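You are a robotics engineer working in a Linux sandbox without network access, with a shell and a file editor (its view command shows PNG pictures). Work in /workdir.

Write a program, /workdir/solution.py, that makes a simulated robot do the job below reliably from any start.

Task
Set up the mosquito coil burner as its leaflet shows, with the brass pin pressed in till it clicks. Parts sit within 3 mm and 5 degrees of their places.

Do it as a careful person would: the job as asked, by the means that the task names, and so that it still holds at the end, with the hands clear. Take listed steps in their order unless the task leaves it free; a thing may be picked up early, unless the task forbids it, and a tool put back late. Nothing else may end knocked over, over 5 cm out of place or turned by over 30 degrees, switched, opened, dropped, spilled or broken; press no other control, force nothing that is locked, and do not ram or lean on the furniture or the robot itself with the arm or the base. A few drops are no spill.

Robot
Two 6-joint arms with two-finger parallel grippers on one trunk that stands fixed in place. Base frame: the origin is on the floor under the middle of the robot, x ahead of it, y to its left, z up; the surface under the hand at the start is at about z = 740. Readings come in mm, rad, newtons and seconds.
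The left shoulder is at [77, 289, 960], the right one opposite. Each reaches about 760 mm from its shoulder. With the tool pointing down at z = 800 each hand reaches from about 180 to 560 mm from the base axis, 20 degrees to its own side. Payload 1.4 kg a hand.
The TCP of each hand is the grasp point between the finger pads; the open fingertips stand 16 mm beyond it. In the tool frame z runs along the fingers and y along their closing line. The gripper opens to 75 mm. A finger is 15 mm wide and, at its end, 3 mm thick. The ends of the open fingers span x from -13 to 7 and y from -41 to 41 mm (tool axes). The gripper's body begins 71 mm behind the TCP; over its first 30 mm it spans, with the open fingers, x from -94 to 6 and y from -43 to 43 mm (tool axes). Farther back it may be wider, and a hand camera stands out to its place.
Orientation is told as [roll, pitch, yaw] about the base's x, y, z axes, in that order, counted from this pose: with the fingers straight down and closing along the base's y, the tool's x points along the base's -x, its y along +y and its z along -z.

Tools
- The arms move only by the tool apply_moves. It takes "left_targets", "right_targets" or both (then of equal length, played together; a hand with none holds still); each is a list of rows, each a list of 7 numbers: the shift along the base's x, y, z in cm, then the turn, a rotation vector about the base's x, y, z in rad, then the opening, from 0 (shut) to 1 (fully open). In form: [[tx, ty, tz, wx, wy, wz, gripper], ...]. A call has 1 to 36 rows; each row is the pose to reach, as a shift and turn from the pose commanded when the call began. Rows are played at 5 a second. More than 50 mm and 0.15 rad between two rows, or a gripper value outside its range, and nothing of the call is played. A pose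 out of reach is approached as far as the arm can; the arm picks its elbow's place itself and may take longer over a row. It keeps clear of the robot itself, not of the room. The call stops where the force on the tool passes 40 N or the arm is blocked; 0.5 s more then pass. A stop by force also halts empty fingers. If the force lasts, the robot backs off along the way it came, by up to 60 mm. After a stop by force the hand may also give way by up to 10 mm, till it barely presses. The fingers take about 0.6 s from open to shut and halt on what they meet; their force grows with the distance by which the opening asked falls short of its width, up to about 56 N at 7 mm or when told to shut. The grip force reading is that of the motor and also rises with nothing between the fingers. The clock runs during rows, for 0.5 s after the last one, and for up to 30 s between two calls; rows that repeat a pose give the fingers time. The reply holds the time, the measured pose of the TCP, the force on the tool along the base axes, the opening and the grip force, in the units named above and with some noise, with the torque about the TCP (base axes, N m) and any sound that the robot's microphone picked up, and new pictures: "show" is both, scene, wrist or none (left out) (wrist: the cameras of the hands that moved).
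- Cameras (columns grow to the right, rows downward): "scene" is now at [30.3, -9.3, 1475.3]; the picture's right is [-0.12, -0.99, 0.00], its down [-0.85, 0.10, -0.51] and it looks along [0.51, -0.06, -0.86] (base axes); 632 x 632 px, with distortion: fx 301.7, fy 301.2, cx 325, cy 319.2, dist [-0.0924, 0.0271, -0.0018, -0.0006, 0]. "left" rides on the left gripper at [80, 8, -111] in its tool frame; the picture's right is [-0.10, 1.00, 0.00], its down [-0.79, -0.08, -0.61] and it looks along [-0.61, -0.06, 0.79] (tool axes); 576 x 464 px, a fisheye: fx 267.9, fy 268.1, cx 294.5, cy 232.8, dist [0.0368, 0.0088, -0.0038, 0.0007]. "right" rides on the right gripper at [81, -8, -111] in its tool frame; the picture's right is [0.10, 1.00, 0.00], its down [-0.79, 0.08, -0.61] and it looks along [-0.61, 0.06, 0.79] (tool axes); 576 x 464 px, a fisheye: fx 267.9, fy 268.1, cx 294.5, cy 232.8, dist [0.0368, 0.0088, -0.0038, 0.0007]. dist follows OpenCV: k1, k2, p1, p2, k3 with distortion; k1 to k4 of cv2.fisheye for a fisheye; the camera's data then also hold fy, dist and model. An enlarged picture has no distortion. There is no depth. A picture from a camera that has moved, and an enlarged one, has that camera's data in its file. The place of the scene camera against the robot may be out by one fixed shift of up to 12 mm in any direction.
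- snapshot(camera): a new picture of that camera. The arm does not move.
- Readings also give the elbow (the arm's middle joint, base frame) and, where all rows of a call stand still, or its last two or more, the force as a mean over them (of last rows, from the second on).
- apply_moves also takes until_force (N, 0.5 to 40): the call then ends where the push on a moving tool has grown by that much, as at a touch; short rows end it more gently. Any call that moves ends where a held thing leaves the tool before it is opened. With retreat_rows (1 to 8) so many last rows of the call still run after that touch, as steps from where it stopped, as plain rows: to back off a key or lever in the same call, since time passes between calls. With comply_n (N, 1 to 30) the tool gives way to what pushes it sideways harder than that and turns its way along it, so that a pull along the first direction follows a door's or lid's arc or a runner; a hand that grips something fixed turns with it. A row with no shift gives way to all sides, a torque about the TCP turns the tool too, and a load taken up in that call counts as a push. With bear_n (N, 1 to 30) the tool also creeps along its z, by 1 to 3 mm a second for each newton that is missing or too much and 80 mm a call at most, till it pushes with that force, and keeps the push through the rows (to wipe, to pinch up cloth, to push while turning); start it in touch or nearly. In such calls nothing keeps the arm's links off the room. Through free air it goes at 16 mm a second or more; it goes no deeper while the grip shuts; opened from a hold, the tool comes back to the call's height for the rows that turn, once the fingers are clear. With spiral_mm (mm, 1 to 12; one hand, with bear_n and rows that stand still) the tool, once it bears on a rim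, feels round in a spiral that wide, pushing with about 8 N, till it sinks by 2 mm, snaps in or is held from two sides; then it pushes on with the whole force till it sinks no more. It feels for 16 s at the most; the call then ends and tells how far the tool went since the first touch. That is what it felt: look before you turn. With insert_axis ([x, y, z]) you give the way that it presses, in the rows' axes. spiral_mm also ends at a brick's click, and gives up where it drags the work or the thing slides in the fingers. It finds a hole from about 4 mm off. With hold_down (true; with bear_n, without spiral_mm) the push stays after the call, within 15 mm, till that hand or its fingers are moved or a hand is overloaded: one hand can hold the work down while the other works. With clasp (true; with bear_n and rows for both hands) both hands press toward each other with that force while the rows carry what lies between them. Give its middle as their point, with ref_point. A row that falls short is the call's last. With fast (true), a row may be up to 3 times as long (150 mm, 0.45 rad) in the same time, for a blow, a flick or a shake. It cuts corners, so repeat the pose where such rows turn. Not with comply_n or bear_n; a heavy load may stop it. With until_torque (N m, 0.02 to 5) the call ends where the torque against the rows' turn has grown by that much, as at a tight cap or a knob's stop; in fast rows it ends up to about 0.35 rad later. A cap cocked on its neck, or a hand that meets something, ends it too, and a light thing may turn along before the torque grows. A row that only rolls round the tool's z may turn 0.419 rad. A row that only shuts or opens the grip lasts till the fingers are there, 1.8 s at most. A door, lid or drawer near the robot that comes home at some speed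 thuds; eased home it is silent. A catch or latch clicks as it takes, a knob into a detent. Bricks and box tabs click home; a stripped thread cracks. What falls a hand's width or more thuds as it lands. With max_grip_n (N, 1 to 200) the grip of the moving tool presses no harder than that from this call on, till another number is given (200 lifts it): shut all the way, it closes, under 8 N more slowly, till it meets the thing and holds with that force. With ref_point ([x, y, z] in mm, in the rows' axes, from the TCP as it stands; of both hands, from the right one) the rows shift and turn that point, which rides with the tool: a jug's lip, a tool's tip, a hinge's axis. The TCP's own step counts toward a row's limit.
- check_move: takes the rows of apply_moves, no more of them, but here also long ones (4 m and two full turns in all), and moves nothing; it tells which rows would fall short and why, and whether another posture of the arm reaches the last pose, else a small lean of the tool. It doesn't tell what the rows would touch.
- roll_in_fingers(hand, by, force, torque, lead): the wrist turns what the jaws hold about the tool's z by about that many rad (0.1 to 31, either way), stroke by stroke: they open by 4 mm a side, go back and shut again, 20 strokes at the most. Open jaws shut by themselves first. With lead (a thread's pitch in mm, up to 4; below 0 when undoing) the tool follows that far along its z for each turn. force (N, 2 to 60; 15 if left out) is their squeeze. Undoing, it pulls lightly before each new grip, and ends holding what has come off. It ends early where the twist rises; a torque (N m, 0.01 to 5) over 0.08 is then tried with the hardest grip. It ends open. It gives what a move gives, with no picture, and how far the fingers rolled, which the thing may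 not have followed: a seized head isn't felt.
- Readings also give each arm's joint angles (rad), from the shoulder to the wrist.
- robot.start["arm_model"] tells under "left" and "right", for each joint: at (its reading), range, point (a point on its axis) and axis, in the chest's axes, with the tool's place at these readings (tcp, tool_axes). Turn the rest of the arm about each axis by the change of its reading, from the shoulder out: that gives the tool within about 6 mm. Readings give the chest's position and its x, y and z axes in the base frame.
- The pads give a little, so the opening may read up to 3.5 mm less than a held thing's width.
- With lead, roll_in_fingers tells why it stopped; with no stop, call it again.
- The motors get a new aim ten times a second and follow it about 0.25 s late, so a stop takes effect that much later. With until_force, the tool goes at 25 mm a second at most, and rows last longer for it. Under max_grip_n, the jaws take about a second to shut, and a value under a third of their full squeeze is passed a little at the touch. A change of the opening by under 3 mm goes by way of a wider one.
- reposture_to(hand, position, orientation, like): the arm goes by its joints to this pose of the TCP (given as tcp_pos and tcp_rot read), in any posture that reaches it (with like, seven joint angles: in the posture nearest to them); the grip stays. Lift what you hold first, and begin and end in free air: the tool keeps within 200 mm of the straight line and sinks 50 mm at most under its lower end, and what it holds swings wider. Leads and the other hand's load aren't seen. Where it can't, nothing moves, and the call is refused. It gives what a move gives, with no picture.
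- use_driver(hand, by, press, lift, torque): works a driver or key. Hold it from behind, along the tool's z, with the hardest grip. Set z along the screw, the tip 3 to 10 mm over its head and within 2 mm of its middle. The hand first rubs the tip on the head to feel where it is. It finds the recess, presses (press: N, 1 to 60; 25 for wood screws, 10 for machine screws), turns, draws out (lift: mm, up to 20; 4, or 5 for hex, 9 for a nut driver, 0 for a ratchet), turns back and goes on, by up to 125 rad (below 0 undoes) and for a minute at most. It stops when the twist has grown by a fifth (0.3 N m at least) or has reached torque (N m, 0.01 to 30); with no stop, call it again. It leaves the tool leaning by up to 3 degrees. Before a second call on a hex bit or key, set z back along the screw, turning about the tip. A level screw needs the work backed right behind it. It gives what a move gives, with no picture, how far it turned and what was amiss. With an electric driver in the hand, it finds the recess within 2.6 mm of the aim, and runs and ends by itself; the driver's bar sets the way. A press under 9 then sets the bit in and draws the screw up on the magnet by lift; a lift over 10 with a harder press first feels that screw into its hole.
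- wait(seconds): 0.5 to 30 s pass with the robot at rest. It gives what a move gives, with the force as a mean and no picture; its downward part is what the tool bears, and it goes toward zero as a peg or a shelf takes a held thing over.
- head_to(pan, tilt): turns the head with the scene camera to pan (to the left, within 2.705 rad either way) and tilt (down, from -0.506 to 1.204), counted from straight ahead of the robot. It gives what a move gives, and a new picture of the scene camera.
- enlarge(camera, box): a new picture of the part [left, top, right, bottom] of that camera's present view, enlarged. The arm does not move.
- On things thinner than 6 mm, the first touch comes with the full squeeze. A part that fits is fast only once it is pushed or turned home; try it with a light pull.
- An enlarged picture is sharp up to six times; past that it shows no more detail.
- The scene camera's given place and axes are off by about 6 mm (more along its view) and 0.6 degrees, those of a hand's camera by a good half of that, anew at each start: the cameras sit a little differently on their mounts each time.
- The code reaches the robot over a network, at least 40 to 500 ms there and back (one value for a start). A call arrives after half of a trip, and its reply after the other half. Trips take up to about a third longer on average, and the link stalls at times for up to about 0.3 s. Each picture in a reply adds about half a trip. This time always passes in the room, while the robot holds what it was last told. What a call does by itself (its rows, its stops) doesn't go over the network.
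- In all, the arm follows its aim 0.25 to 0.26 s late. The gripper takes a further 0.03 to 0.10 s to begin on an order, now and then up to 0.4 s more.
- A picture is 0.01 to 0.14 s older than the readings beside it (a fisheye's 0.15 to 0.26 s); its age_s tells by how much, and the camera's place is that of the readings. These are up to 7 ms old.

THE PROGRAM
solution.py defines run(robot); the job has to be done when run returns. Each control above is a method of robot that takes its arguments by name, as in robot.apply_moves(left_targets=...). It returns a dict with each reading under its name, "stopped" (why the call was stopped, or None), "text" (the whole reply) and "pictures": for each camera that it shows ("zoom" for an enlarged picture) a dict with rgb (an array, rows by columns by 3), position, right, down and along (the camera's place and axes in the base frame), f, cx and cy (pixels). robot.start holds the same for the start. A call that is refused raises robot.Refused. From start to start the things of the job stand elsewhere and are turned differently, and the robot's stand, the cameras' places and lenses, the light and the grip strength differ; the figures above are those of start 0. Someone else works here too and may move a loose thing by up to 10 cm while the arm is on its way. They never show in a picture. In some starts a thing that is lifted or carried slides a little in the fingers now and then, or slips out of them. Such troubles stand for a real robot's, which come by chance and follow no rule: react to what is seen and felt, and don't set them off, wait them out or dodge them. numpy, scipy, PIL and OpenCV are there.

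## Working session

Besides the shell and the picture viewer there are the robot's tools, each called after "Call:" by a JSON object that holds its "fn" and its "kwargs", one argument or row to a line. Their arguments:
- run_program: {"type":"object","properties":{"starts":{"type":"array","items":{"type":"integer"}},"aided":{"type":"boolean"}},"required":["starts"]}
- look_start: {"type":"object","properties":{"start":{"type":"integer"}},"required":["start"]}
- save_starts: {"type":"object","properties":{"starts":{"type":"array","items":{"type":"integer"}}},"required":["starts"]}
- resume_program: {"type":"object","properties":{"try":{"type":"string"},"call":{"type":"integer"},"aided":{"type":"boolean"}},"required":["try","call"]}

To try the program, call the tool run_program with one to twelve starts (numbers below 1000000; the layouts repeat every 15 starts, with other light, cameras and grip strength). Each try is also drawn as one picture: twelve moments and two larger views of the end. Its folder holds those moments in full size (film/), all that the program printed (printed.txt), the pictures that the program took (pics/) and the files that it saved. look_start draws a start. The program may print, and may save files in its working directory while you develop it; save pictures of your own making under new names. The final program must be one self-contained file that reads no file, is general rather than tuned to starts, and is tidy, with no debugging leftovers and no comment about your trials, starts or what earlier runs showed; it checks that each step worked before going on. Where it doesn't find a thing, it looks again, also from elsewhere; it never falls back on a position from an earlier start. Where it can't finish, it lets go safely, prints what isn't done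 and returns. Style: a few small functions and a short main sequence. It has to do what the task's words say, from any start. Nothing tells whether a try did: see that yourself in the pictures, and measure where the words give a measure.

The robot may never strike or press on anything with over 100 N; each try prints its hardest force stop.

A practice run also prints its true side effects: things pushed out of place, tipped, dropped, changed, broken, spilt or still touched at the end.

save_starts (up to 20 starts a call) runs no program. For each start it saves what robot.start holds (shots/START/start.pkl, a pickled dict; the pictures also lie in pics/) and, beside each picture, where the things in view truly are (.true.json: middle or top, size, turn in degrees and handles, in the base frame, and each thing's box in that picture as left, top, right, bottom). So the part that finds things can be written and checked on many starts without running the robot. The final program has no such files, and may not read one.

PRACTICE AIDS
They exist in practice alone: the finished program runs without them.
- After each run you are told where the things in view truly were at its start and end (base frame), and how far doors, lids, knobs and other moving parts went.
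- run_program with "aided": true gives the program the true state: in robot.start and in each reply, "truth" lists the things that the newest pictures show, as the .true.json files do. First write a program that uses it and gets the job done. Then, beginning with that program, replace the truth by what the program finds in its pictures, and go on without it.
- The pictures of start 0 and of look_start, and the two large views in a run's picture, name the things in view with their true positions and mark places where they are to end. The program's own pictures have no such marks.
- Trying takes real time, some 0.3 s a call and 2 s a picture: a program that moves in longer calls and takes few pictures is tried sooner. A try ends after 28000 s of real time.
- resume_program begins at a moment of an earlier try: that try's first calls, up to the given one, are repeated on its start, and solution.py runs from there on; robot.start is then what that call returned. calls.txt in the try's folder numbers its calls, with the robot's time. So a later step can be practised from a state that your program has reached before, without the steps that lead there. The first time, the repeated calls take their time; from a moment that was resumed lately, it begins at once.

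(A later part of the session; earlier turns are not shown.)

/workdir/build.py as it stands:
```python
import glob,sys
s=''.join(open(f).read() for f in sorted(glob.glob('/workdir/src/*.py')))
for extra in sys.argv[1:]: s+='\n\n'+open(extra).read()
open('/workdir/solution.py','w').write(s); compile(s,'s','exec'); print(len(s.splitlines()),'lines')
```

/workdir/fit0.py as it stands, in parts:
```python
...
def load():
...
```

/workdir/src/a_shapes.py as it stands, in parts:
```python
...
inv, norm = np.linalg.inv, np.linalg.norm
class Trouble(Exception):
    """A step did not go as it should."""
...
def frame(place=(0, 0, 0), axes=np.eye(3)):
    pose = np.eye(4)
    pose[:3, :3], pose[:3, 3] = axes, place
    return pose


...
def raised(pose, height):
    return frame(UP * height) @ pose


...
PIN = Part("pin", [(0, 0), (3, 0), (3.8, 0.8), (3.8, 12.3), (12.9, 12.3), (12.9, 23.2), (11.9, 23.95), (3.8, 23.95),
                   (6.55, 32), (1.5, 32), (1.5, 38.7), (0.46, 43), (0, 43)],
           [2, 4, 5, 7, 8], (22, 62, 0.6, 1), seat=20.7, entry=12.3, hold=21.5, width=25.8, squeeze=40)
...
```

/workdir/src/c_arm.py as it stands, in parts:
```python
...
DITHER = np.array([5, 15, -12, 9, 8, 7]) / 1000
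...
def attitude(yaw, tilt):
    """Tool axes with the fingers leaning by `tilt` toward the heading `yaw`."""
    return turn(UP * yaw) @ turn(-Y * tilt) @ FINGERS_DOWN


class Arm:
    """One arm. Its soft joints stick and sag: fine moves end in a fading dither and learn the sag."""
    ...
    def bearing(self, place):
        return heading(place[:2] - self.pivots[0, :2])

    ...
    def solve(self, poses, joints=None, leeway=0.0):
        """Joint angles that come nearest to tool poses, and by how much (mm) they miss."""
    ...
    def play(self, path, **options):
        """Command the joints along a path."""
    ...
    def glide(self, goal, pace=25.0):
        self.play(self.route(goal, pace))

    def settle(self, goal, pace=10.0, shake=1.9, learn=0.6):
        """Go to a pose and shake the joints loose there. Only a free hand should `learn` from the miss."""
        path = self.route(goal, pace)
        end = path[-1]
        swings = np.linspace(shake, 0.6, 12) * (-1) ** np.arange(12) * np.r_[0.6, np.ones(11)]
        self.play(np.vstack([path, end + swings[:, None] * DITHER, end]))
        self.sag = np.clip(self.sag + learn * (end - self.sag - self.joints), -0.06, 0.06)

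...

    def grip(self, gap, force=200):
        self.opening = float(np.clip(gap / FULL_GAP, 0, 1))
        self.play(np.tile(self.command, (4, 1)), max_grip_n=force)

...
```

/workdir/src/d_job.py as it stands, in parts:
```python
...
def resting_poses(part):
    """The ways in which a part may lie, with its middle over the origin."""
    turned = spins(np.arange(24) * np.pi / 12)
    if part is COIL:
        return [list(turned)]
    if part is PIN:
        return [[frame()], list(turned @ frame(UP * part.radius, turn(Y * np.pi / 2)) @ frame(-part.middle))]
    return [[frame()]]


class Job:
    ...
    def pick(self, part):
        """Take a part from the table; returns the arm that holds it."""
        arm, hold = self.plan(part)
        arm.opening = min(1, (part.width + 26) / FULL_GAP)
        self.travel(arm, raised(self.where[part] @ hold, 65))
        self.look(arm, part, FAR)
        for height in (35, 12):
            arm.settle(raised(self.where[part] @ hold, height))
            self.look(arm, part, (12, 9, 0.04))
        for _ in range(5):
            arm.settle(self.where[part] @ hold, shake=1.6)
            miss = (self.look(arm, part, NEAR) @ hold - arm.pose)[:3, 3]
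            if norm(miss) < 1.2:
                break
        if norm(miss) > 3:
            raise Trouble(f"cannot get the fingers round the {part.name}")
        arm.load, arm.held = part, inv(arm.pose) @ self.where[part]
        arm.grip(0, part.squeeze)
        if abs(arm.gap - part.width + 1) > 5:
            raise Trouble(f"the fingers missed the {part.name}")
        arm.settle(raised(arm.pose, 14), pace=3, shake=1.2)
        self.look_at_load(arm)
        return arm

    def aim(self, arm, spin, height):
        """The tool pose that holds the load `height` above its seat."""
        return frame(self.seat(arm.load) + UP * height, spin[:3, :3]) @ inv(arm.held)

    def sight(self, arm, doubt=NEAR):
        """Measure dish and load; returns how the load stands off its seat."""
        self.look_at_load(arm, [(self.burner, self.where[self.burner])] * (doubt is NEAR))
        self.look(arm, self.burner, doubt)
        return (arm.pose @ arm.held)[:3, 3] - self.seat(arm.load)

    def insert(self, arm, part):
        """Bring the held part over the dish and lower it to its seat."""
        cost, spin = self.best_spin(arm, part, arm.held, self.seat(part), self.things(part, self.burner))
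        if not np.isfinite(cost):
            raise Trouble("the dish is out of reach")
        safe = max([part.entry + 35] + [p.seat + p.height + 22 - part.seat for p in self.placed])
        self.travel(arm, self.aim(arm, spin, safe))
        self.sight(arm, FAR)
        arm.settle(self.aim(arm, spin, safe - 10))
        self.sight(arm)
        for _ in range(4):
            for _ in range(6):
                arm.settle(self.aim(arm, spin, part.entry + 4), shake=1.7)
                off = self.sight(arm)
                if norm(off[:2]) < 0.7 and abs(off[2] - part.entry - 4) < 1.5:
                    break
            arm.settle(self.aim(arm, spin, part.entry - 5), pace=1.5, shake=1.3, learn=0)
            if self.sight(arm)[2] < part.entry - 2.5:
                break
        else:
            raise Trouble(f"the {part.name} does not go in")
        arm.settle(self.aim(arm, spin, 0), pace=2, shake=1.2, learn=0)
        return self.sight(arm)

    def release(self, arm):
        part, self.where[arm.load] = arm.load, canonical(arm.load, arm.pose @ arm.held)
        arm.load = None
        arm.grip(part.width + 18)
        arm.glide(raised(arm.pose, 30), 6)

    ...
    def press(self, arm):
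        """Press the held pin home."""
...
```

View /workdir/tmp/a.png

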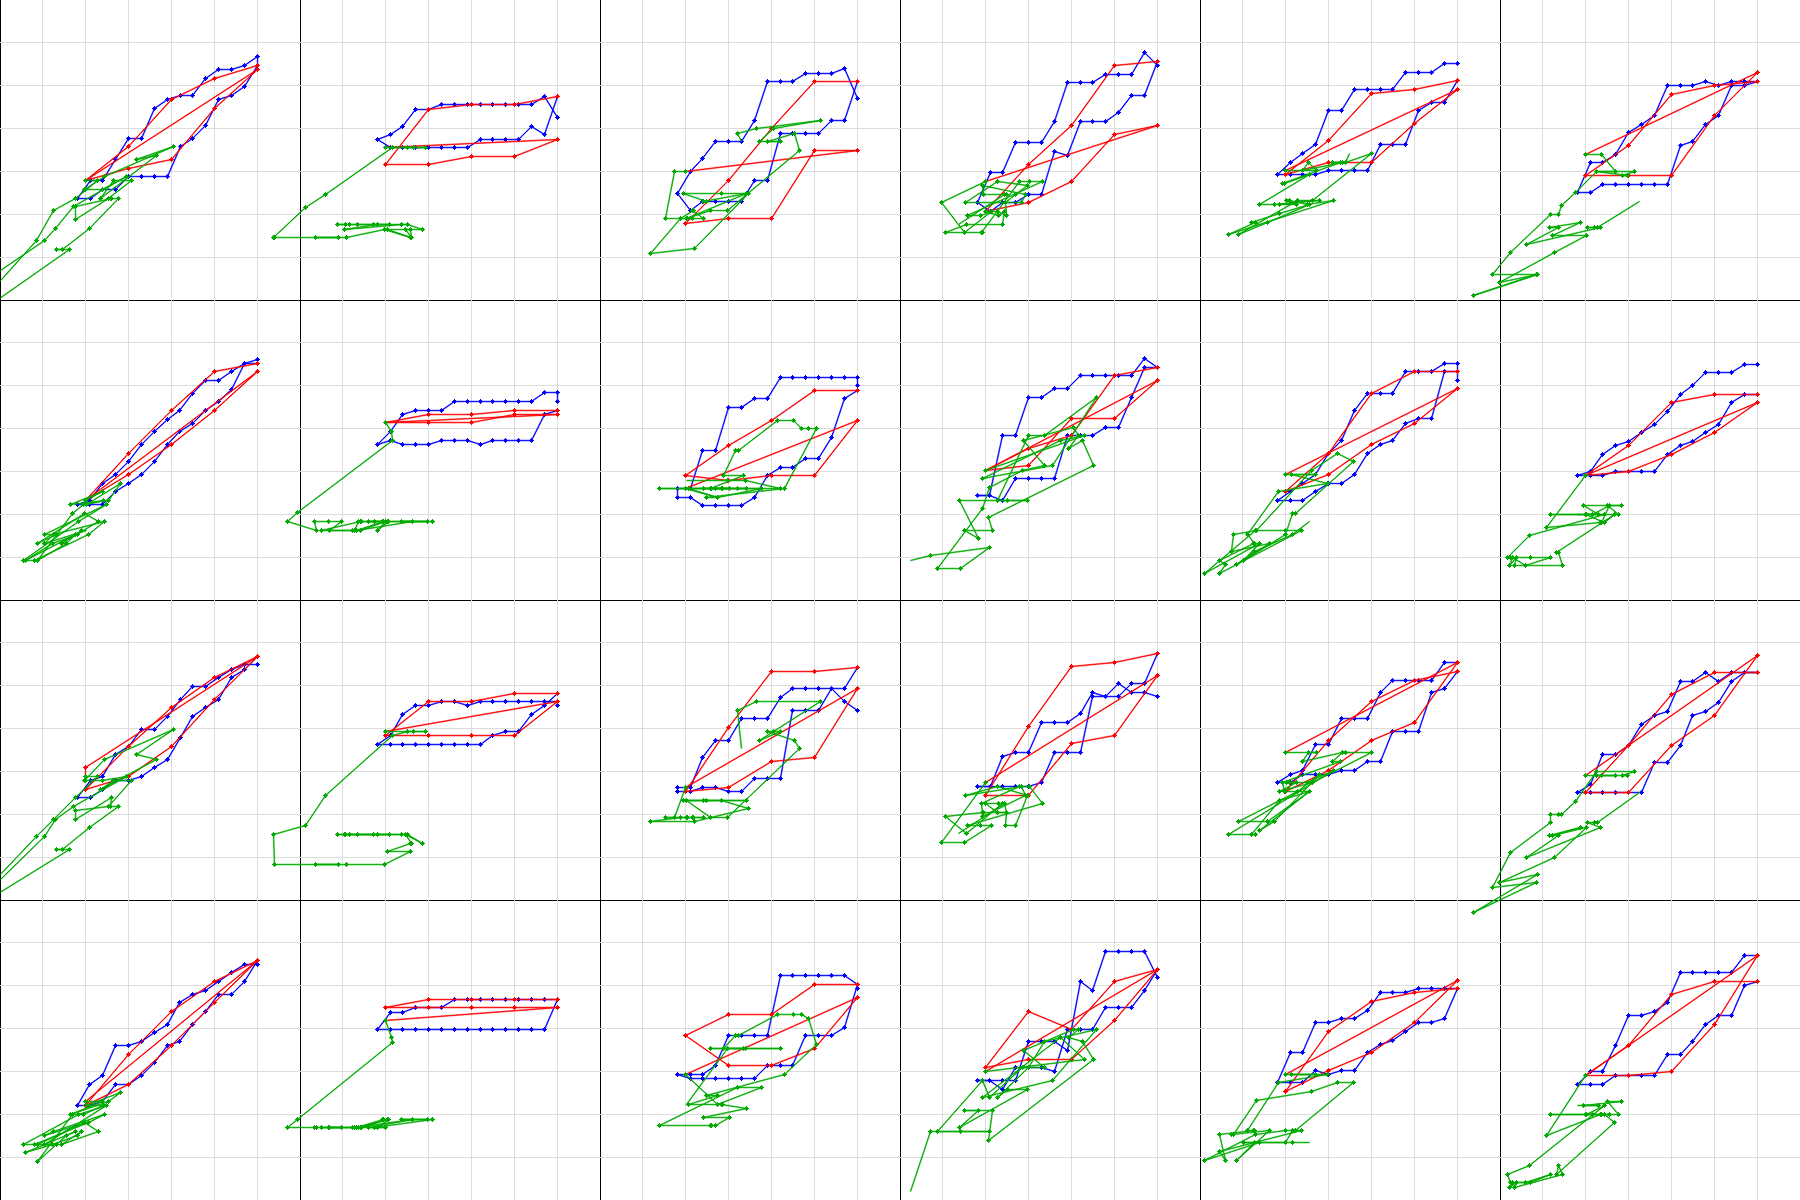

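```bash
cd /workdir && cat > x_arm.py <<'E'
def run(robot):
    import pickle
    rng=np.random.default_rng(1); out=[]
    B=np.array([4,17,11,8,7,7])/1000
    for name,pos,tilt in (('left',(450,60,850),.3),('right',(512,-97,850),.26)):
        A=Arm(robot,name)
        pos=np.array(pos,float); g=frame(pos,attitude(A.bearing(pos),tilt))
        A.glide(raised(g,40),35); A.settle(g,learn=0)
        q0=A.solve(g)[0]; log=[]
        for i in range(120):
            q=A.joints
            s=np.where(rng.random(6)<.5+np.clip((q0-q)/.03,-.4,.4),1,-1)
            a=s*B*rng.uniform(.6,3.2,6)
            hold=1+i%2
            A.play(np.array([q]+[q+a]*hold+[q]),fast=True)
            log.append((hold,a,A.joints-q,q-q0))
        out.append(log)
        A.glide(raised(g,60)); A.glide(frame((200,480*A.side,960),attitude(.7*A.side,0)))
    pickle.dump(out,open('log.pkl','wb'))
E
python3 build.py x_arm.py
```

```text
828 lines
```

Call:
{"fn": "run_program", "kwargs": {
  "starts": [0,5]
}}

```text
start 0: the program ran to its end; ended at 416 s after 248 calls; force stops 0; side effects: none; picture: runs/017_start0/film.png
truly, at the start (base frame, mm): burner dish middle [513.0, -100.0, 756.0], turned 62.0 degrees; ash pan middle [363.0, 117.0, 750.0], turned 34.0 degrees; mosquito coil middle [512.0, -266.0, 778.0], turned -83.0 degrees; burner cover middle [610.0, 128.0, 780.0], turned -76.0 degrees; coil pin middle [311.0, -145.0, 761.0], turned -12.0 degrees; coil rest middle [477.0, -270.0, 761.0], turned -83.0 degrees; new drag disc middle [470.0, -530.0, 744.0], turned -90.0 degrees
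truly, at the end (base frame, mm): burner dish middle [436.0, -156.0, 756.0], turned 59.0 degrees; ash pan middle [363.0, 117.0, 750.0], turned 34.0 degrees; mosquito coil middle [512.0, -266.0, 778.0], turned -83.0 degrees; burner cover middle [610.0, 128.0, 780.0], turned -76.0 degrees; coil pin middle [311.0, -145.0, 761.0], turned -12.0 degrees; new drag disc middle [470.0, -530.0, 744.0], turned -90.0 degrees; coil rest middle [477.0, -270.0, 761.0], turned -83.0 degrees; reel spool middle [610.0, -505.0, 765.0], turned -90.0 degrees

start 5: the program ran to its end; ended at 487 s after 248 calls; force stops 0; side effects: none; picture: runs/017_start5/film.png
truly, at the start (base frame, mm): burner dish middle [447.0, -42.0, 756.0], turned 33.0 degrees; ash pan middle [599.0, 226.0, 750.0], turned 70.0 degrees; mosquito coil middle [556.0, -270.0, 778.0], turned -106.0 degrees; burner cover middle [630.0, 11.0, 780.0], turned 95.0 degrees; coil pin middle [299.0, -199.0, 761.0], turned -167.0 degrees; coil rest middle [522.0, -260.0, 761.0], turned -106.0 degrees; new drag disc middle [470.0, -530.0, 744.0], turned -90.0 degrees; reel spool middle [610.0, -505.0, 765.0], turned -90.0 degrees
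truly, at the end (base frame, mm): burner dish middle [447.0, -42.0, 756.0], turned 33.0 degrees; ash pan middle [599.0, 226.0, 750.0], turned 70.0 degrees; mosquito coil middle [556.0, -270.0, 778.0], turned -106.0 degrees; burner cover middle [630.0, 11.0, 780.0], turned 95.0 degrees; coil pin middle [299.0, -199.0, 761.0], turned -167.0 degrees; new drag disc middle [470.0, -530.0, 744.0], turned -90.0 degrees; coil rest middle [522.0, -260.0, 761.0], turned -106.0 degrees
```

```bash
cd /workdir && cat > t12.py <<'E'
import pickle,numpy as np,cv2,sys
L=sum([pickle.load(open(f,'rb')) for f in sys.argv[1:]],[])
S=280;im=np.full((len(L)*S,6*S,3),255,np.uint8)
B=np.array([4,17,11,8,7,7])
for r,log in enumerate(L):
    for j in range(6):
        f=lambda x,y:(int(j*S+S/2+x/B[j]*S/6.6),int(r*S+S/2-y*S/50))
        for g in range(-3,4): cv2.line(im,f(g*B[j],-24),f(g*B[j],24),(0,0,0) if g==0 else (220,220,220))
        for g in range(-20,21,5): cv2.line(im,f(-3.2*B[j],g),f(3.2*B[j],g),(0,0,0) if g==0 else (220,220,220))
        for hold,a,d,q in log:
            if abs(d[j])<.024: cv2.circle(im,f(a[j]*1000,d[j]*1000),2,(255,0,0) if hold==1 else (0,0,255),-1)
cv2.imwrite('tmp/a.png',im)
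E
python3 t12.py runs/017_start0/log.pkl runs/017_start5/log.pkl
```

```text
(no output)
```

View /workdir/tmp/a.png

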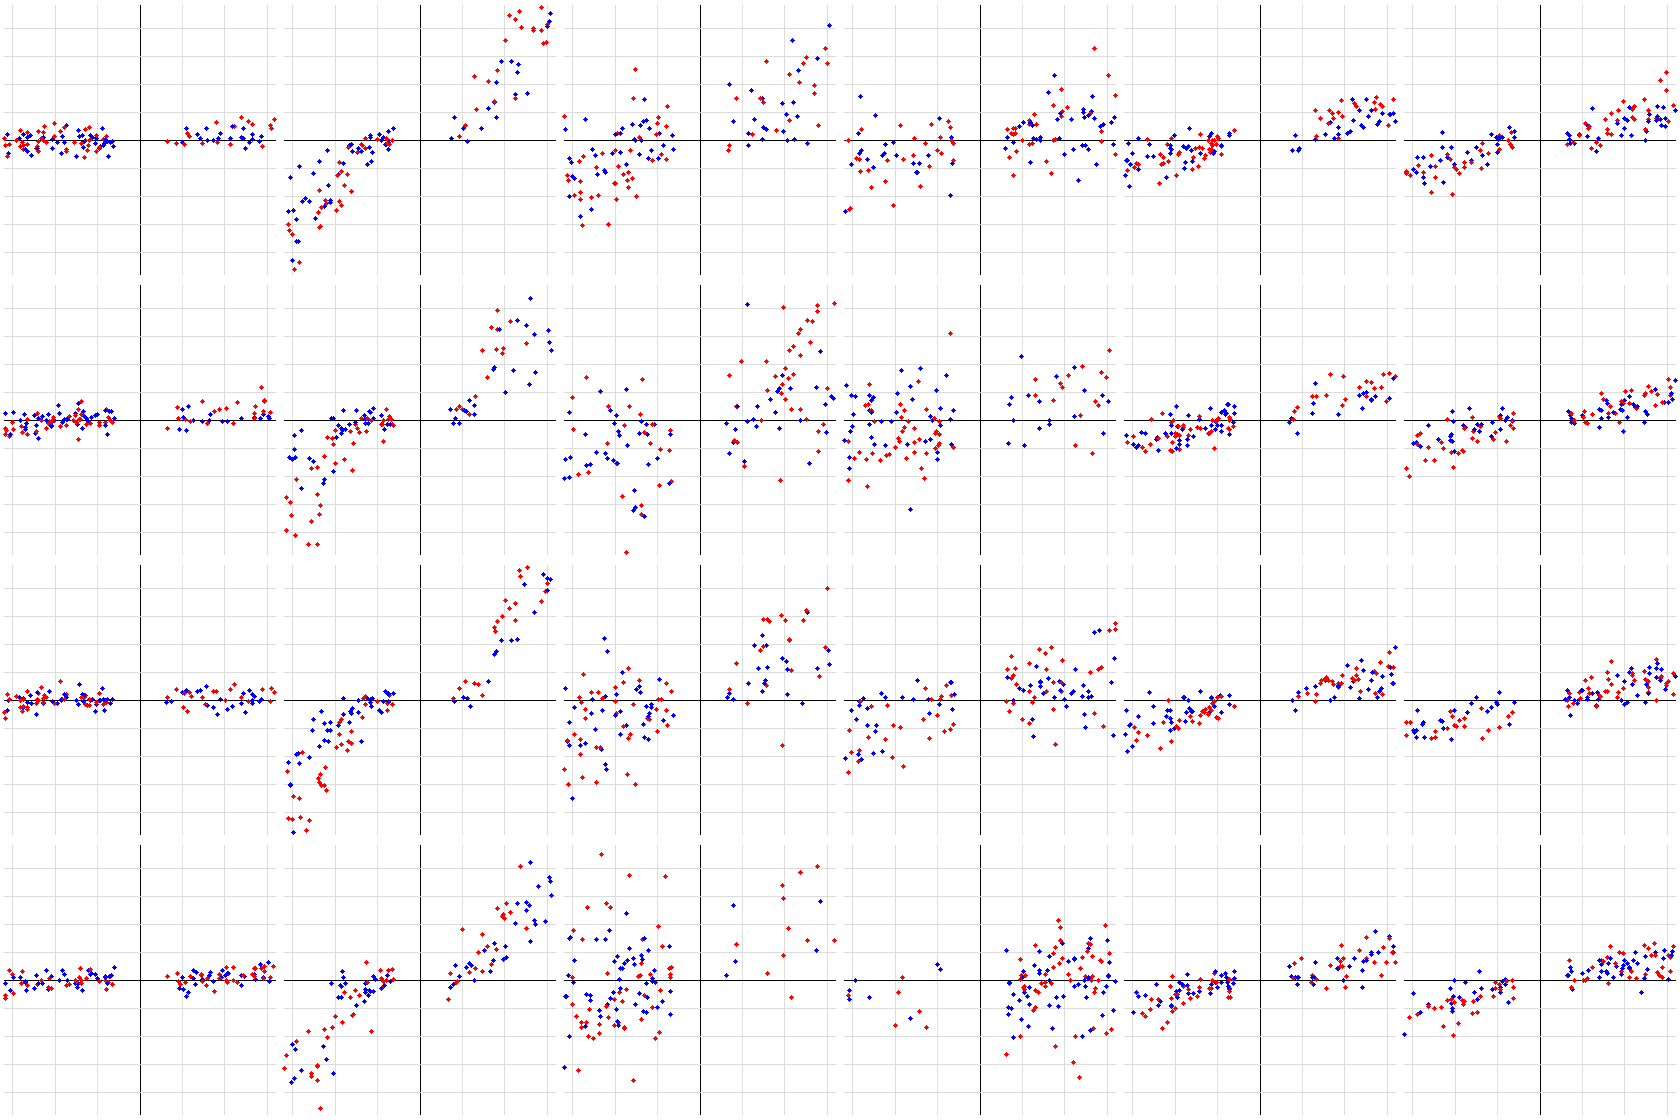

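```bash
cd /workdir && python3 - <<'E'
s=open('src/d_job.py').read()
i=s.index("        for _ in range(4):\n            for _ in range(6):");j=s.index("    def release(self")
s=s[:i]+'''        for _ in range(4):
            for _ in range(6):
                arm.settle(self.aim(arm, spin, part.entry + 5))
                off = self.sight(arm)
                if norm(off[:2]) < 1.3 and off[2] < part.entry + 8:
                    break
            arm.feel(8 if part is not PIN else 30)
            if self.sight(arm)[2] < part.entry - 2.5:
                break
        else:
            raise Trouble(f"the {part.name} does not go in")

'''+s[j:]
s=s.replace('''        if part is PIN:
            self.press(arm)
''','')
s=s.replace("if norm(miss) < 1.2:","if abs(miss).max() < 1.8:").replace("if norm(miss) > 3:","if norm(miss) > 4:").replace("arm.settle(self.where[part] @ hold, shake=1.6)","arm.settle(self.where[part] @ hold)")
s=s.replace("        arm.settle(raised(arm.pose, 14), pace=3, shake=1.2)\n","        arm.glide(raised(arm.pose, 24), 4)\n")
open('src/d_job.py','w').write(s)
s=open('src/c_arm.py').read()
s=s.replace('''    def grip(self''','''    def feel(self, force):
        """Press the load down, feeling round for the way in."""
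        self.reading = self.robot.apply_moves(**{self.name + "_targets": [[0, 0, 0, 0, 0, 0, self.opening]] * 2},
                                              bear_n=force, spiral_mm=4, insert_axis=[0, 0, -1])
        print(self.reading["text"])
        self.command = self.joints + self.sag

    def grip(self''')
s=s.replace("shake=1.9, learn=0.6","shake=2.3, learn=0.5").replace("np.linspace(shake, 0.6, 12) * (-1) ** np.arange(12) * np.r_[0.6, np.ones(11)]","np.linspace(shake, 0.7, 14) * (-1) ** np.arange(14)").replace("end + swings[:, None] * DITHER, end]))","end + swings[:, None] * DITHER, end]), fast=True)")
open('src/c_arm.py','w').write(s)
E
python3 build.py x_dbg.py
```

```text
857 lines
```

Call:
{"fn": "run_program", "kwargs": {
  "starts": [0]
}}

```text
start 0: the program ran to its end; ended at 133 s after 79 calls; force stops 0; side effects: none; picture: runs/018_start0/film.png
truly, at the start (base frame, mm): burner dish middle [513.0, -100.0, 756.0], turned 62.0 degrees; ash pan middle [363.0, 117.0, 750.0], turned 34.0 degrees; mosquito coil middle [512.0, -266.0, 778.0], turned -83.0 degrees; burner cover middle [610.0, 128.0, 780.0], turned -76.0 degrees; coil pin middle [311.0, -145.0, 761.0], turned -12.0 degrees; coil rest middle [477.0, -270.0, 761.0], turned -83.0 degrees; new drag disc middle [470.0, -530.0, 744.0], turned -90.0 degrees
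truly, at the end (base frame, mm): burner dish middle [514.0, -100.0, 756.0], turned 62.0 degrees; ash pan middle [513.0, -100.0, 762.0], turned 4.0 degrees; mosquito coil middle [512.0, -266.0, 778.0], turned -83.0 degrees; burner cover middle [610.0, 128.0, 780.0], turned -76.0 degrees; coil pin middle [311.0, -145.0, 761.0], turned -12.0 degrees; new drag disc middle [470.0, -530.0, 744.0], turned -90.0 degrees; coil rest middle [477.0, -270.0, 761.0], turned -83.0 degrees
11.7 -94.2 769.6] lean 13.7 moved [-7.  -3.4 -2.9] 0.1s
the ash pan is not on its seat
recover []
    grip (75.0,) force 0.1 F [0.5 0.  0.1] gap 75.0 t 102.9
park ['left']
    glide [200. 480. 960.] miss [-0.6 -0.4 -0.9] F [0.6 0.5 0.2] gap 75.0 t 104.0
    grip (49.2,) force 0.0 F [0.8 0.8 0.4] gap 49.2 t 105.7
park ['right']
    glide [499.3 -96.4 851.3] miss [-26.1  -9.  -41.5] F [0.8 0.4 0.1] gap 49.2 t 107.0
    glide [ 200. -480.  960.] miss [-22.7  -7.8 -38.1] F [ 1.6 -1.1  0.1] gap 49.2 t 111.9
survey []
      #32 dish 0.87 at [ 514.4 -106.1  740.6] lean 0.6 moved [-3.6 -2.1 24.2] 0.1s
      #33 ash pan 0.32 at [ 457.1 -304.   680.1] lean 1.5 moved [  3.1 -20.  -42.2] 0.1s
      #34 ash pan 0.83 at [ 519.2 -107.5  744. ] lean 0.5 moved [-22.8   4.5  21.7] 0.1s
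      #35 pin 0.89 at [ 321.5 -152.3  719.4] lean 1.1 moved [-2.5  1.7  8.6] 0.1s
      #36 pin 0.52 at [ 346.9 -176.5  701.1] lean 91.9 moved [ 44.4 -22.5 -31.2] 0.1s
      #37 coil 0.94 at [ 512.9 -271.1  771.9] lean 0.4 moved [-29.1  12.9  42.1] 0.3s
      #38 cover 0.84 at [623.2 119.6 726.1] lean 0.5 moved [-14.8  -4.4  33.7] 0.1s
pick ['ash pan']
no way to reach the ash pan
recover []
    grip (75.0,) force 0.1 F [-0.2 -0.4 -0.5] gap 75.0 t 118.5
park ['left']
    glide [200. 480. 960.] miss [-0.6 -0.4 -0.8] F [ 0.6  0.5 -0.2] gap 75.0 t 119.6
    grip (49.2,) force 0.1 F [ 1.2 -0.9  0.4] gap 49.2 t 121.3
park ['right']
    glide [ 200. -480.  960.] miss [-23.1  -7.4 -38.2] F [ 0.4 -0.5 -0.3] gap 49.2 t 122.4
survey []
      #39 dish 0.87 at [ 514.2 -106.2  740.2] lean 0.6 moved [-1.8 -2.2 24.4] 0.2s
      #40 ash pan 0.31 at [ 461.  -304.7  670.9] lean 1.1 moved [  7.  -20.7 -51.2] 0.1s
      #41 ash pan 0.83 at [ 519.2 -107.5  743.8] lean 0.5 moved [-22.8   4.5  21.6] 0.1s
      #42 pin 0.89 at [ 321.5 -152.3  719.1] lean 1.0 moved [-2.5  1.7  8.5] 0.1s
      #43 pin 0.51 at [ 317.8 -144.8  715.6] lean 89.4 moved [ 15.3   9.2 -16.6] 0.1s
      #44 coil 0.94 at [ 519.  -274.6  763. ] lean 0.4 moved [-23.    9.4  33.4] 0.3s
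      #45 cover 0.84 at [623.3 119.6 725.8] lean 0.5 moved [-14.7  -4.4  33.7] 0.1s
pick ['ash pan']
no way to reach the ash pan
recover []
    grip (75.0,) force 0.0 F [-0.2  0.1  0.2] gap 75.0 t 129.1
park ['left']
    glide [200. 480. 960.] miss [-0.6 -0.4 -0.8] F [-0.3  0.   0.1] gap 75.0 t 130.2
    grip (49.2,) force 0.2 F [ 0.3 -0.9  0.2] gap 49.2 t 131.9
park ['right']
    glide [ 200. -480.  960.] miss [-23.6  -6.9 -38.4] F [ 1.2 -0.9  0.2] gap 49.2 t 133.0
```

```bash
cd /workdir && sed -n 13,112p runs/018_start0/printed.txt | cut -c1-260
```

```text
  plan right tilt 15 q [ 0.93  1.07  1.07  0.74  1.57 -0.  ]
    glide [366.3 107.1 828.2] miss [-3.2 -2.7  4.7] F [-0.7 -1.2  0.1] gap 58.0 t 19.1
      #9 ash pan 0.78 at [364.  127.  744.7] lean 2.2 moved [-3.8 17.8  4.7] 2.2s
    settle [359.3 123.7 802.6] miss [-1.  -0.8 -3.1] F [0.8 1.3 0.5] gap 58.0 t 26.3
      #10 ash pan 0.75 at [361.4 126.6 745.6] lean 0.2 moved [0.5 0.8 1.2] 0.4s
    settle [359.9 124.3 780.7] miss [-0.8 -1.5 -1. ] F [ 0.3 -1.1  0.3] gap 58.0 t 31.4
      #11 ash pan 0.75 at [361.3 126.5 745.2] lean 0.0 moved [-0.1  0.1 -0.4] 0.3s
    settle [359.8 124.5 768.4] miss [-0.4  0.5  0.2] F [-1.9 -1.5 -0.5] gap 58.0 t 36.2
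      #12 ash pan 0.76 at [360.4 126.9 745. ] lean 0.1 moved [-0.9  0.4 -0.2] 0.2s
    grip (0, 25) force 21.1 F [ 1.   0.9 -0.4] gap 31.3 t 40.1
    glide [359.9 124.6 792.6] miss [ -3.2  -5.2 -15.2] F [-0.3 -0.4 -1.7] gap 31.3 t 42.5
      #13 ash pan 0.76 at [357.8 121.  754.3] lean 1.3 moved [0.4 0.2 0.5] 0.1s
insert ['right', 'ash pan']
    glide [356.7 119.4 813.4] miss [ -3.   -4.1 -12.1] F [-0.5  0.4 -2.4] gap 31.3 t 44.0
    glide [ 512.2 -107.4  831.1] miss [-2.2 -0.7 -9.5] F [ 2.4  1.1 -1.5] gap 31.3 t 47.5
      #14 ash pan 0.76 at [ 511.8 -107.3  798.5] lean 1.4 moved [-0. -0.  0.] 0.1s
      #15 dish 0.52 at [524.1 -93.3 736.6] lean 18.3 moved [ 9.6 13.1 -3.4] 1.3s
      #16 dish 0.76 at [513.5 -97.6 744.8] lean 0.7 moved [-1.   8.7  4.8] 0.5s
  OFF [-1.13 -9.98 41.17] lean 1.8 held [0.08 0.09 9.89] bend [-1.6  2.4  0.4]
    settle [510.4 -98.3 825.9] miss [-0.3 -0.2 -1.8] F [ 0.7  0.6 -1.4] gap 31.3 t 54.5
      #17 ash pan 0.75 at [512.2 -97.5 801. ] lean 0.3 moved [-0. -0.  0.] 0.1s
      #18 dish 0.71 at [512.5 -96.1 744.7] lean 0.3 moved [-0.1  1.1 -0.1] 0.2s
  OFF [-0.45 -1.09 43.86] lean 0.4 held [0.09 0.09 9.88] bend [-1.3  2.4  0.3]
    settle [510.5 -97.6 805.7] miss [-1.5 -0.1 -4.7] F [ 0.4  0.9 -0.5] gap 31.3 t 59.7
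      #19 ash pan 0.75 at [511.1 -96.7 777.9] lean 0.4 moved [-0.  0. -0.] 0.2s
      #20 dish 0.72 at [512.9 -96.2 743.7] lean 0.4 moved [ 0.1  0.3 -1. ] 0.2s
  OFF [-1.96 -0.55 21.74] lean 0.1 held [0.09 0.09 9.89] bend [-1.3  2.   0.3]
    settle [510.9 -97.1 804.8] miss [ 0.7 -1.4  1.4] F [ 0.8  0.4 -0.7] gap 31.3 t 64.8
      #21 ash pan 0.75 at [513.9 -97.5 783.1] lean 0.1 moved [ 0. -0. -0.] 0.1s
      #22 dish 0.73 at [512.9 -95.4 744.1] lean 0.3 moved [-0.3  0.7  0.4] 0.4s
  OFF [ 1.13 -1.96 26.54] lean 0.3 held [0.08 0.09 9.9 ] bend [-1.2  2.3  0.3]
    settle [510.4 -96.6 805.1] miss [-2.6 -0.8 -1.1] F [-0.9  0.6 -0.7] gap 31.3 t 69.8
      #23 ash pan 0.75 at [509.8 -96.4 780.9] lean 0.6 moved [-0.  0. -0.] 0.1s
      #24 dish 0.70 at [513.1 -96.4 744.3] lean 0.2 moved [ 0.5 -0.8  0.2] 0.2s
  OFF [-3.42  0.   24.1 ] lean 0.4 held [0.08 0.09 9.9 ] bend [-1.2  2.1  0.3]
    settle [511.  -97.5 805.4] miss [ 0.5  1.  -0.9] F [ 1.5  0.6 -1.4] gap 31.3 t 74.8
      #25 ash pan 0.75 at [513.7 -95.5 781.4] lean 0.1 moved [-0. -0.  0.] 0.1s
      #26 dish 0.73 at [513.4 -96.2 744.2] lean 0.2 moved [ 0.1  0.2 -0.1] 0.2s
  OFF [ 0.41  0.75 24.73] lean 0.1 held [0.1  0.09 9.87] bend [-1.2  2.3  0.3]
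time: 94.7
left_tcp_pos: [199.4, 479.6, 959.1]
left_tcp_rot: [0.003, 0.012, 0.703]
left_wrist_force: [0.1, -0.2, 0.5]
left_mean force: [0.28, 0.24, 0.11]
left_ft_torque: [-0.02, -0.03, 0.02]
left_finger_gap: 75.0
left_grasp_force: 0.1
left_joint angles: [-0.874, 0.009, 0.0, 1.902, 1.241, 1.576, -0.171]
left_elbow: [74.0, 316.9, 1224.2]
right_tcp_pos: [518.2, -90.8, 793.6]
right_tcp_rot: [-0.036, -0.401, 0.393]
right_wrist_force: [-0.1, -0.9, 8.2]
right_mean force: [-0.57, -0.51, 6.96]
right_ft_torque: [-0.05, 0.09, 0.03]
right_finger_gap: 31.3
right_grasp_force: 20.6
right_joint angles: [0.443, 0.857, 0.0, 1.367, 0.518, 1.627, 0.045]
right_elbow: [258.1, -205.9, 1133.2]
right joints allow a turn about the tool's z of: [2.094, -2.094]
the right tool went since the first touch: [3.4, 1.5, -3.8]
chest position: [-0.3, -0.1, 960.0]
chest axes: [[1.0, 0.0, 0.0001], [0.0, 1.0, 0.0], [-0.0001, 0.0, 1.0]]
head pan, tilt: [-0.002, 1.0]
      #27 ash pan 0.29 at [520.9 -89.  769.6] lean 4.6 moved [-1.8  0.2 -1.3] 0.1s
      #28 ash pan 0.73 at [518.5 -90.9 772.5] lean 11.4 moved [-4.1 -1.7  1.6] 0.6s
      #29 dish 0.76 at [511.6 -94.3 742.6] lean 0.6 moved [-1.7  1.9 -1.7] 0.1s
  OFF [ 6.69  3.35 17.56] lean 10.8 held [0.03 0.09 8.36] bend [-1.2  1.7  0.3]
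release ['right']
    grip (49.8,) force 0.2 F [ 0.7 -1.   7.7] gap 49.2 t 98.4
    glide [518.4 -90.  823. ] miss [-18.8  -6.5 -31.6] F [ 0.2 -0.1  0. ] gap 49.2 t 100.3
check ['right', 'ash pan']
      #30 dish 0.78 at [512.5 -94.  743.8] lean 0.2 moved [0.5 0.2 1.3] 0.1s
      #31 ash pan 0.34 at [511.7 -94.2 769.6] lean 13.7 moved [-7.  -3.4 -2.9] 0.1s
the ash pan is not on its seat
recover []
    grip (75.0,) force 0.1 F [0.5 0.  0.1] gap 75.0 t 102.9
park ['left']
    glide [200. 480. 960.] miss [-0.6 -0.4 -0.9] F [0.6 0.5 0.2] gap 75.0 t 104.0
    grip (49.2,) force 0.0 F [0.8 0.8 0.4] gap 49.2 t 105.7
park ['right']
    glide [499.3 -96.4 851.3] miss [-26.1  -9.  -41.5] F [0.8 0.4 0.1] gap 49.2 t 107.0
    glide [ 200. -480.  960.] miss [-22.7  -7.8 -38.1] F [ 1.6 -1.1  0.1] gap 49.2 t 111.9
survey []
      #32 dish 0.87 at [ 514.4 -106.1  740.6] lean 0.6 moved [-3.6 -2.1 24.2] 0.1s
      #33 ash pan 0.32 at [ 457.1 -304.   680.1] lean 1.5 moved [  3.1 -20.  -42.2] 0.1s
      #34 ash pan 0.83 at [ 519.2 -107.5  744. ] lean 0.5 moved [-22.8   4.5  21.7] 0.1s
      #35 pin 0.89 at [ 321.5 -152.3  719.4] lean 1.1 moved [-2.5  1.7  8.6] 0.1s
      #36 pin 0.52 at [ 346.9 -176.5  701.1] lean 91.9 moved [ 44.4 -22.5 -31.2] 0.1s
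      #37 coil 0.94 at [ 512.9 -271.1  771.9] lean 0.4 moved [-29.1  12.9  42.1] 0.3s
      #38 cover 0.84 at [623.2 119.6 726.1] lean 0.5 moved [-14.8  -4.4  33.7] 0.1s
pick ['ash pan']
no way to reach the ash pan
recover []
    grip (75.0,) force 0.1 F [-0.2 -0.4 -0.5] gap 75.0 t 118.5
park ['left']
    glide [200. 480. 960.] miss [-0.6 -0.4 -0.8] F [ 0.6  0.5 -0.2] gap 75.0 t 119.6
    grip (49.2,) force 0.1 F [ 1.2 -0.9  0.4] gap 49.2 t 121.3
park ['right']
    glide [ 200. -480.  960.] miss [-23.1  -7.4 -38.2] F [ 0.4 -0.5 -0.3] gap 49.2 t 122.4
survey []
```

```bash
cd /workdir && cat > t13.py <<'E'
import pickle,numpy as np,sys
np.set_printoptions(precision=2,suppress=True,linewidth=170)
L=sum([pickle.load(open(f,'rb')) for f in sys.argv[1:]],[])
B=np.array([4,17,11,8,7,7])
for log in L:
    h=np.array([l[0] for l in log]);a=np.array([l[1] for l in log])*1000;d=np.array([l[2] for l in log])*1000;q=np.array([l[3] for l in log])*1000
    print('q range',q.min(0),q.max(0))
    ex=np.sign(a)*np.maximum(abs(a)-B*.8,0)
    prev=np.vstack([np.zeros(6),d[:-1]])
    A=np.c_[ex[:,1:4],prev[:,1:4],np.ones(len(a)),np.arange(len(a))/100]
    for j in (1,2,3):
        c=np.linalg.lstsq(A,d[:,j],rcond=None)[0]; print(j,c,'res',np.std(d[:,j]-A@c).round(2),'of',np.std(d[:,j]).round(2))
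    r=d[:,1:4]-A@np.linalg.lstsq(A,d[:,1:4],rcond=None)[0]; print(np.corrcoef(r.T)[0,1:],np.corrcoef(r.T)[1,2])
E
python3 t13.py runs/017_start0/log.pkl runs/017_start5/log.pkl; python3 - <<'E'
import pickle,numpy as np
np.set_printoptions(precision=3,suppress=True,linewidth=170)
s=pickle.load(open('/workdir/shots/0/start.pkl','rb'))
m=s['arm_model']['right']
for k,v in m.items(): print(k,np.array(v))
print(s['right_joint angles'],s['right_tcp_pos'])
E
```

```text
q range [  1.02 -26.45 -25.92 -27.89 -10.05 -13.89] [20.48 46.83 31.89 39.21 12.22 16.45]
1 [ 0.52  0.05  0.05 -0.   -0.06  0.14  3.54 -1.98] res 3.98 of 12.6
2 [-0.02  0.38 -0.1  -0.02  0.03 -0.16  0.16  2.85] res 4.53 of 7.17
3 [ 0.02  0.05  0.27  0.   -0.11  0.09  1.27 -2.18] res 3.86 of 4.91
[-0.33  0.24] -0.5589086228014362
q range [ -1.24 -25.96 -47.98 -31.86  -5.32 -13.55] [18.27 52.78 45.76 35.74 23.31 11.8 ]
1 [ 0.45  0.01  0.02 -0.05 -0.09  0.1   4.15 -2.05] res 4.9 of 10.66
2 [-0.05  0.34 -0.04  0.13  0.07 -0.35 -1.31  0.99] res 7.01 of 8.83
3 [ 0.05  0.02  0.21 -0.05 -0.03  0.13  1.01  0.09] res 4.96 of 5.54
[-0.54  0.46] -0.7783400240732387
q range [ -1.94 -25.66 -14.74 -28.16 -13.03 -17.57] [12.58 54.16 34.82 15.67 10.83 10.87]
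1 [ 0.53  0.06 -0.02  0.01 -0.02 -0.    3.49 -1.18] res 4.18 of 12.82
2 [-0.03  0.37  0.01 -0.11  0.02 -0.06  1.66  0.19] res 5.23 of 7.53
3 [ 0.03  0.06  0.33  0.01 -0.03  0.11 -0.21  0.71] res 4.11 of 5.47
[-0.51  0.28] -0.6660749791034135
q range [  -7.5   -27.42   -4.85 -160.84  -12.06  -13.05] [ 18.65  44.52 109.6    3.82  22.95   7.47]
1 [ 0.47  0.02 -0.05 -0.01 -0.09 -0.03  0.8   0.63] res 4.32 of 11.09
2 [-0.08  0.26  0.09 -0.06  0.1  -0.08  3.32 -2.24] res 6.78 of 7.87
3 [ 0.07  0.07  0.09  0.04 -0.06  0.05 -2.57  3.02] res 4.67 of 5.27
[-0.55  0.37] -0.7860063696280278
at [0.325 0.294 0.    1.559 1.284 1.562 0.321]
range [[-2.583  3.019]
 [-1.536  2.059]
 [ 0.     0.   ]
 [ 0.035  3.054]
 [-1.536  1.536]
 [ 0.035  3.107]
 [-2.059  2.059]]
point [[  60.  -300.   -40.9]
 [  78.9 -293.6    0. ]
 [  78.9 -293.6    0. ]
 [ 151.5 -269.2  252.7]
 [ 390.3 -188.7  242.1]
 [ 428.1 -176.1  168.3]
 [ 390.7 -188.3  132.8]]
axis [[ 0.     0.     1.   ]
 [-0.319  0.948  0.   ]
 [ 0.     0.     0.   ]
 [-0.319  0.948  0.   ]
 [-0.319  0.948  0.   ]
 [-0.948 -0.319 -0.004]
 [ 0.001  0.01  -1.   ]]
slides [False False False False False False False]
tcp [ 346.9 -187.2    1.8]
tool_axes [[-1.    -0.004 -0.001]
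 [-0.004  1.     0.01 ]
 [ 0.001  0.01  -1.   ]]
[0.325, 0.295, 0.0, 1.559, 1.285, 1.562, 0.321] [346.6, -187.3, 961.9]
```

```bash
cd /workdir && cat > x_arm.py <<'E'
def run(robot):
    import pickle
    np.set_printoptions(precision=1,suppress=True,linewidth=190)
    for name,pos,tilt in (('right',(512,-97,880),.26),):
        A=Arm(robot,name)
        pos=np.array(pos,float); g=frame(pos,attitude(A.bearing(pos),tilt))
        A.glide(raised(g,40),35); A.settle(g,learn=0)
        for j,n in ((2,1),(3,1),(1,1),(2,4)):
            c0=A.command.copy(); q0=A.joints; out=[]
            for d in [2]*24+[0]*5+[-2]*30+[0]*3+[2]*6:
                c=A.command.copy(); c[j]+=d/1000*(1.5 if j==1 else 1)
                A.play(np.linspace(A.command,c,n+1)[1:]); out.append(np.r_[(c-c0)[j],A.joints-q0]*1000)
            out=np.array(out); print('joint',j,'rows',n); print('cmd',out[:,0]); 
            for k in (1,2,3): print('q',k,out[:,k+1])
            A.settle(g,learn=0)
E
python3 build.py x_arm.py
```

```text
827 lines
```

Call:
{"fn": "run_program", "kwargs": {
  "starts": [0]
}}

```text
start 0: the program ran to its end; ended at 366 s after 278 calls; force stops 0; side effects: none; picture: runs/019_start0/film.png
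truly, at the start (base frame, mm): burner dish middle [513.0, -100.0, 756.0], turned 62.0 degrees; ash pan middle [363.0, 117.0, 750.0], turned 34.0 degrees; mosquito coil middle [512.0, -266.0, 778.0], turned -83.0 degrees; burner cover middle [610.0, 128.0, 780.0], turned -76.0 degrees; coil pin middle [311.0, -145.0, 761.0], turned -12.0 degrees; coil rest middle [477.0, -270.0, 761.0], turned -83.0 degrees; new drag disc middle [470.0, -530.0, 744.0], turned -90.0 degrees
truly, at the end (base frame, mm): burner dish middle [513.0, -100.0, 756.0], turned 62.0 degrees; ash pan middle [363.0, 117.0, 750.0], turned 34.0 degrees; mosquito coil middle [512.0, -266.0, 778.0], turned -83.0 degrees; burner cover middle [610.0, 128.0, 780.0], turned -76.0 degrees; coil pin middle [311.0, -145.0, 761.0], turned -12.0 degrees; coil rest middle [477.0, -270.0, 761.0], turned -83.0 degrees; burner leaflet middle [820.0, -39.0, 873.0], turned -95.0 degrees; reel spool middle [610.0, -505.0, 765.0], turned -90.0 degrees; new drag disc middle [470.0, -530.0, 744.0], turned -90.0 degrees
9.4  49.4  49.4  49.5  49.5  49.5  50.7
  51.8  50.2  48.8  52.9  51.   50.3  51.1  50.6  49.8  48.1  47.3  48.8  48.4  40.1  39.9  36.4  34.6  24.1  20.6  15.5  13.8  15.5   4.2   2.6   2.4   1.9  -8.2 -10.1  -7.   -9.8  -9.8
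  -9.6 -15.2 -14.6 -11.7 -13.5 -11.8]
q 2 [ 2.   2.1  3.1 10.9  9.9  6.1  6.6  9.9 12.2  3.4  3.   2.1  0.3  7.3  7.6  1.1  0.3  4.5  1.8  3.8  0.9 -0.5  2.5  6.3  6.3  6.6  6.6  6.9  6.9  6.8  3.4  2.6  4.4 -0.5 -7.   0.3  1.9
 -1.6 -1.1  0.1 -5.5 -3.7 -7.6 -6.8 -6.6 -7.9 -6.9 -6.5 -2.7 -0.9  1.4  4.8 -1.6  5.2  8.   3.3  2.3  3.3  5.5  0.1  5.3  5.   4.5 23.3 23.  14.2 17.2  4.5]
q 3 [ -1.1  -1.2  -0.8  -6.5  -6.1   1.1   0.7  -1.9  -4.1   4.7   4.8   3.2   1.9  -2.5  -2.8   5.3   5.7  -0.3   3.4   0.7   4.6   5.2   4.3   1.4   1.4   1.    1.    0.7   0.7   0.7  -0.1
   2.6   1.4   3.7  10.1  -0.2  -1.2   6.6   2.5   2.2   7.4   5.4   6.8   6.5   1.5   3.    3.5   6.8  -2.4  -2.7  -1.9  -3.6   5.1  -4.3  -5.6  -0.6   2.7  -4.1  -4.4  -0.1  -4.5  -4.1
  -4.  -10.1 -10.4  -4.5  -7.7   5.3]
joint 2 rows 4
cmd [  2.   4.   6.   8.  10.  12.  14.  16.  18.  20.  22.  24.  26.  28.  30.  32.  34.  36.  38.  40.  42.  44.  46.  48.  48.  48.  48.  48.  48.  46.  44.  42.  40.  38.  36.  34.  32.
  30.  28.  26.  24.  22.  20.  18.  16.  14.  12.  10.   8.   6.   4.   2.   0.  -2.  -4.  -6.  -8. -10. -12. -12. -12. -12. -10.  -8.  -6.  -4.  -2.   0.]
q 1 [ 0.  -2.2 -1.9 -0.9  0.7  0.  -0.4 -0.1  0.2  0.3  0.5  0.8  0.7  0.7  0.4 -0.2 -0.3 -0.1 -0.5  0.   0.3  0.3 -0.2 -0.1 -0.1 -0.1 -0.6 -0.5 -1.  -1.3  0.5 -1.2 -0.3 -0.3 -1.6 -1.5  1.4
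  0.3  0.8  0.1  0.   0.4 -0.1 -0.6 -0.5  0.2  0.1  1.   0.1 -0.3 -0.1  1.7  2.5  0.1  1.8  3.8  4.7  3.5  3.5  6.5  6.5  5.9  5.9  4.9  2.1  2.6  3.1  3.1]
q 2 [ -0.5   4.9   4.4   4.8  14.2  14.7  15.3  14.9  13.9  18.6  23.7  24.3  24.7  24.4  35.2  36.   35.2  35.8  36.5  42.8  42.7  42.3  43.6  46.8  46.8  46.8  47.7  48.   48.9  49.3  46.1
  44.5  32.7  32.7  31.1  31.3  26.4  28.9  22.   21.   14.9   5.5   6.8   8.1   7.9   6.3  -2.5  -3.8  -3.1  -1.6  -2.   -7.1  -9.  -12.9 -15.7 -24.8 -26.  -23.6 -23.3 -28.8 -28.4 -27.3
 -27.7 -25.1 -14.5  -5.8  -6.7  -7.1]
q 3 [ 0.4 -4.7 -4.5 -3.9 -2.9 -3.7 -3.  -2.8 -2.1 -3.  -6.2 -4.1 -4.5 -4.1 -4.6 -5.8 -5.  -5.7 -6.  -5.8 -5.  -4.6 -5.4 -4.7 -4.7 -4.7 -5.1 -5.5 -5.9 -6.1 -2.6 -3.3  4.6  4.6  5.5 -3.8  0.2
 -1.1  2.2  1.9  6.1  8.1  7.3  6.5  6.6  7.5  6.4  7.8  5.   3.9  4.1  5.4  6.4  7.8  9.8  5.9  7.3  3.1  2.7  7.3  6.9  6.4  6.8  5.2 -1.5 -3.8 -3.4 -3. ]
```

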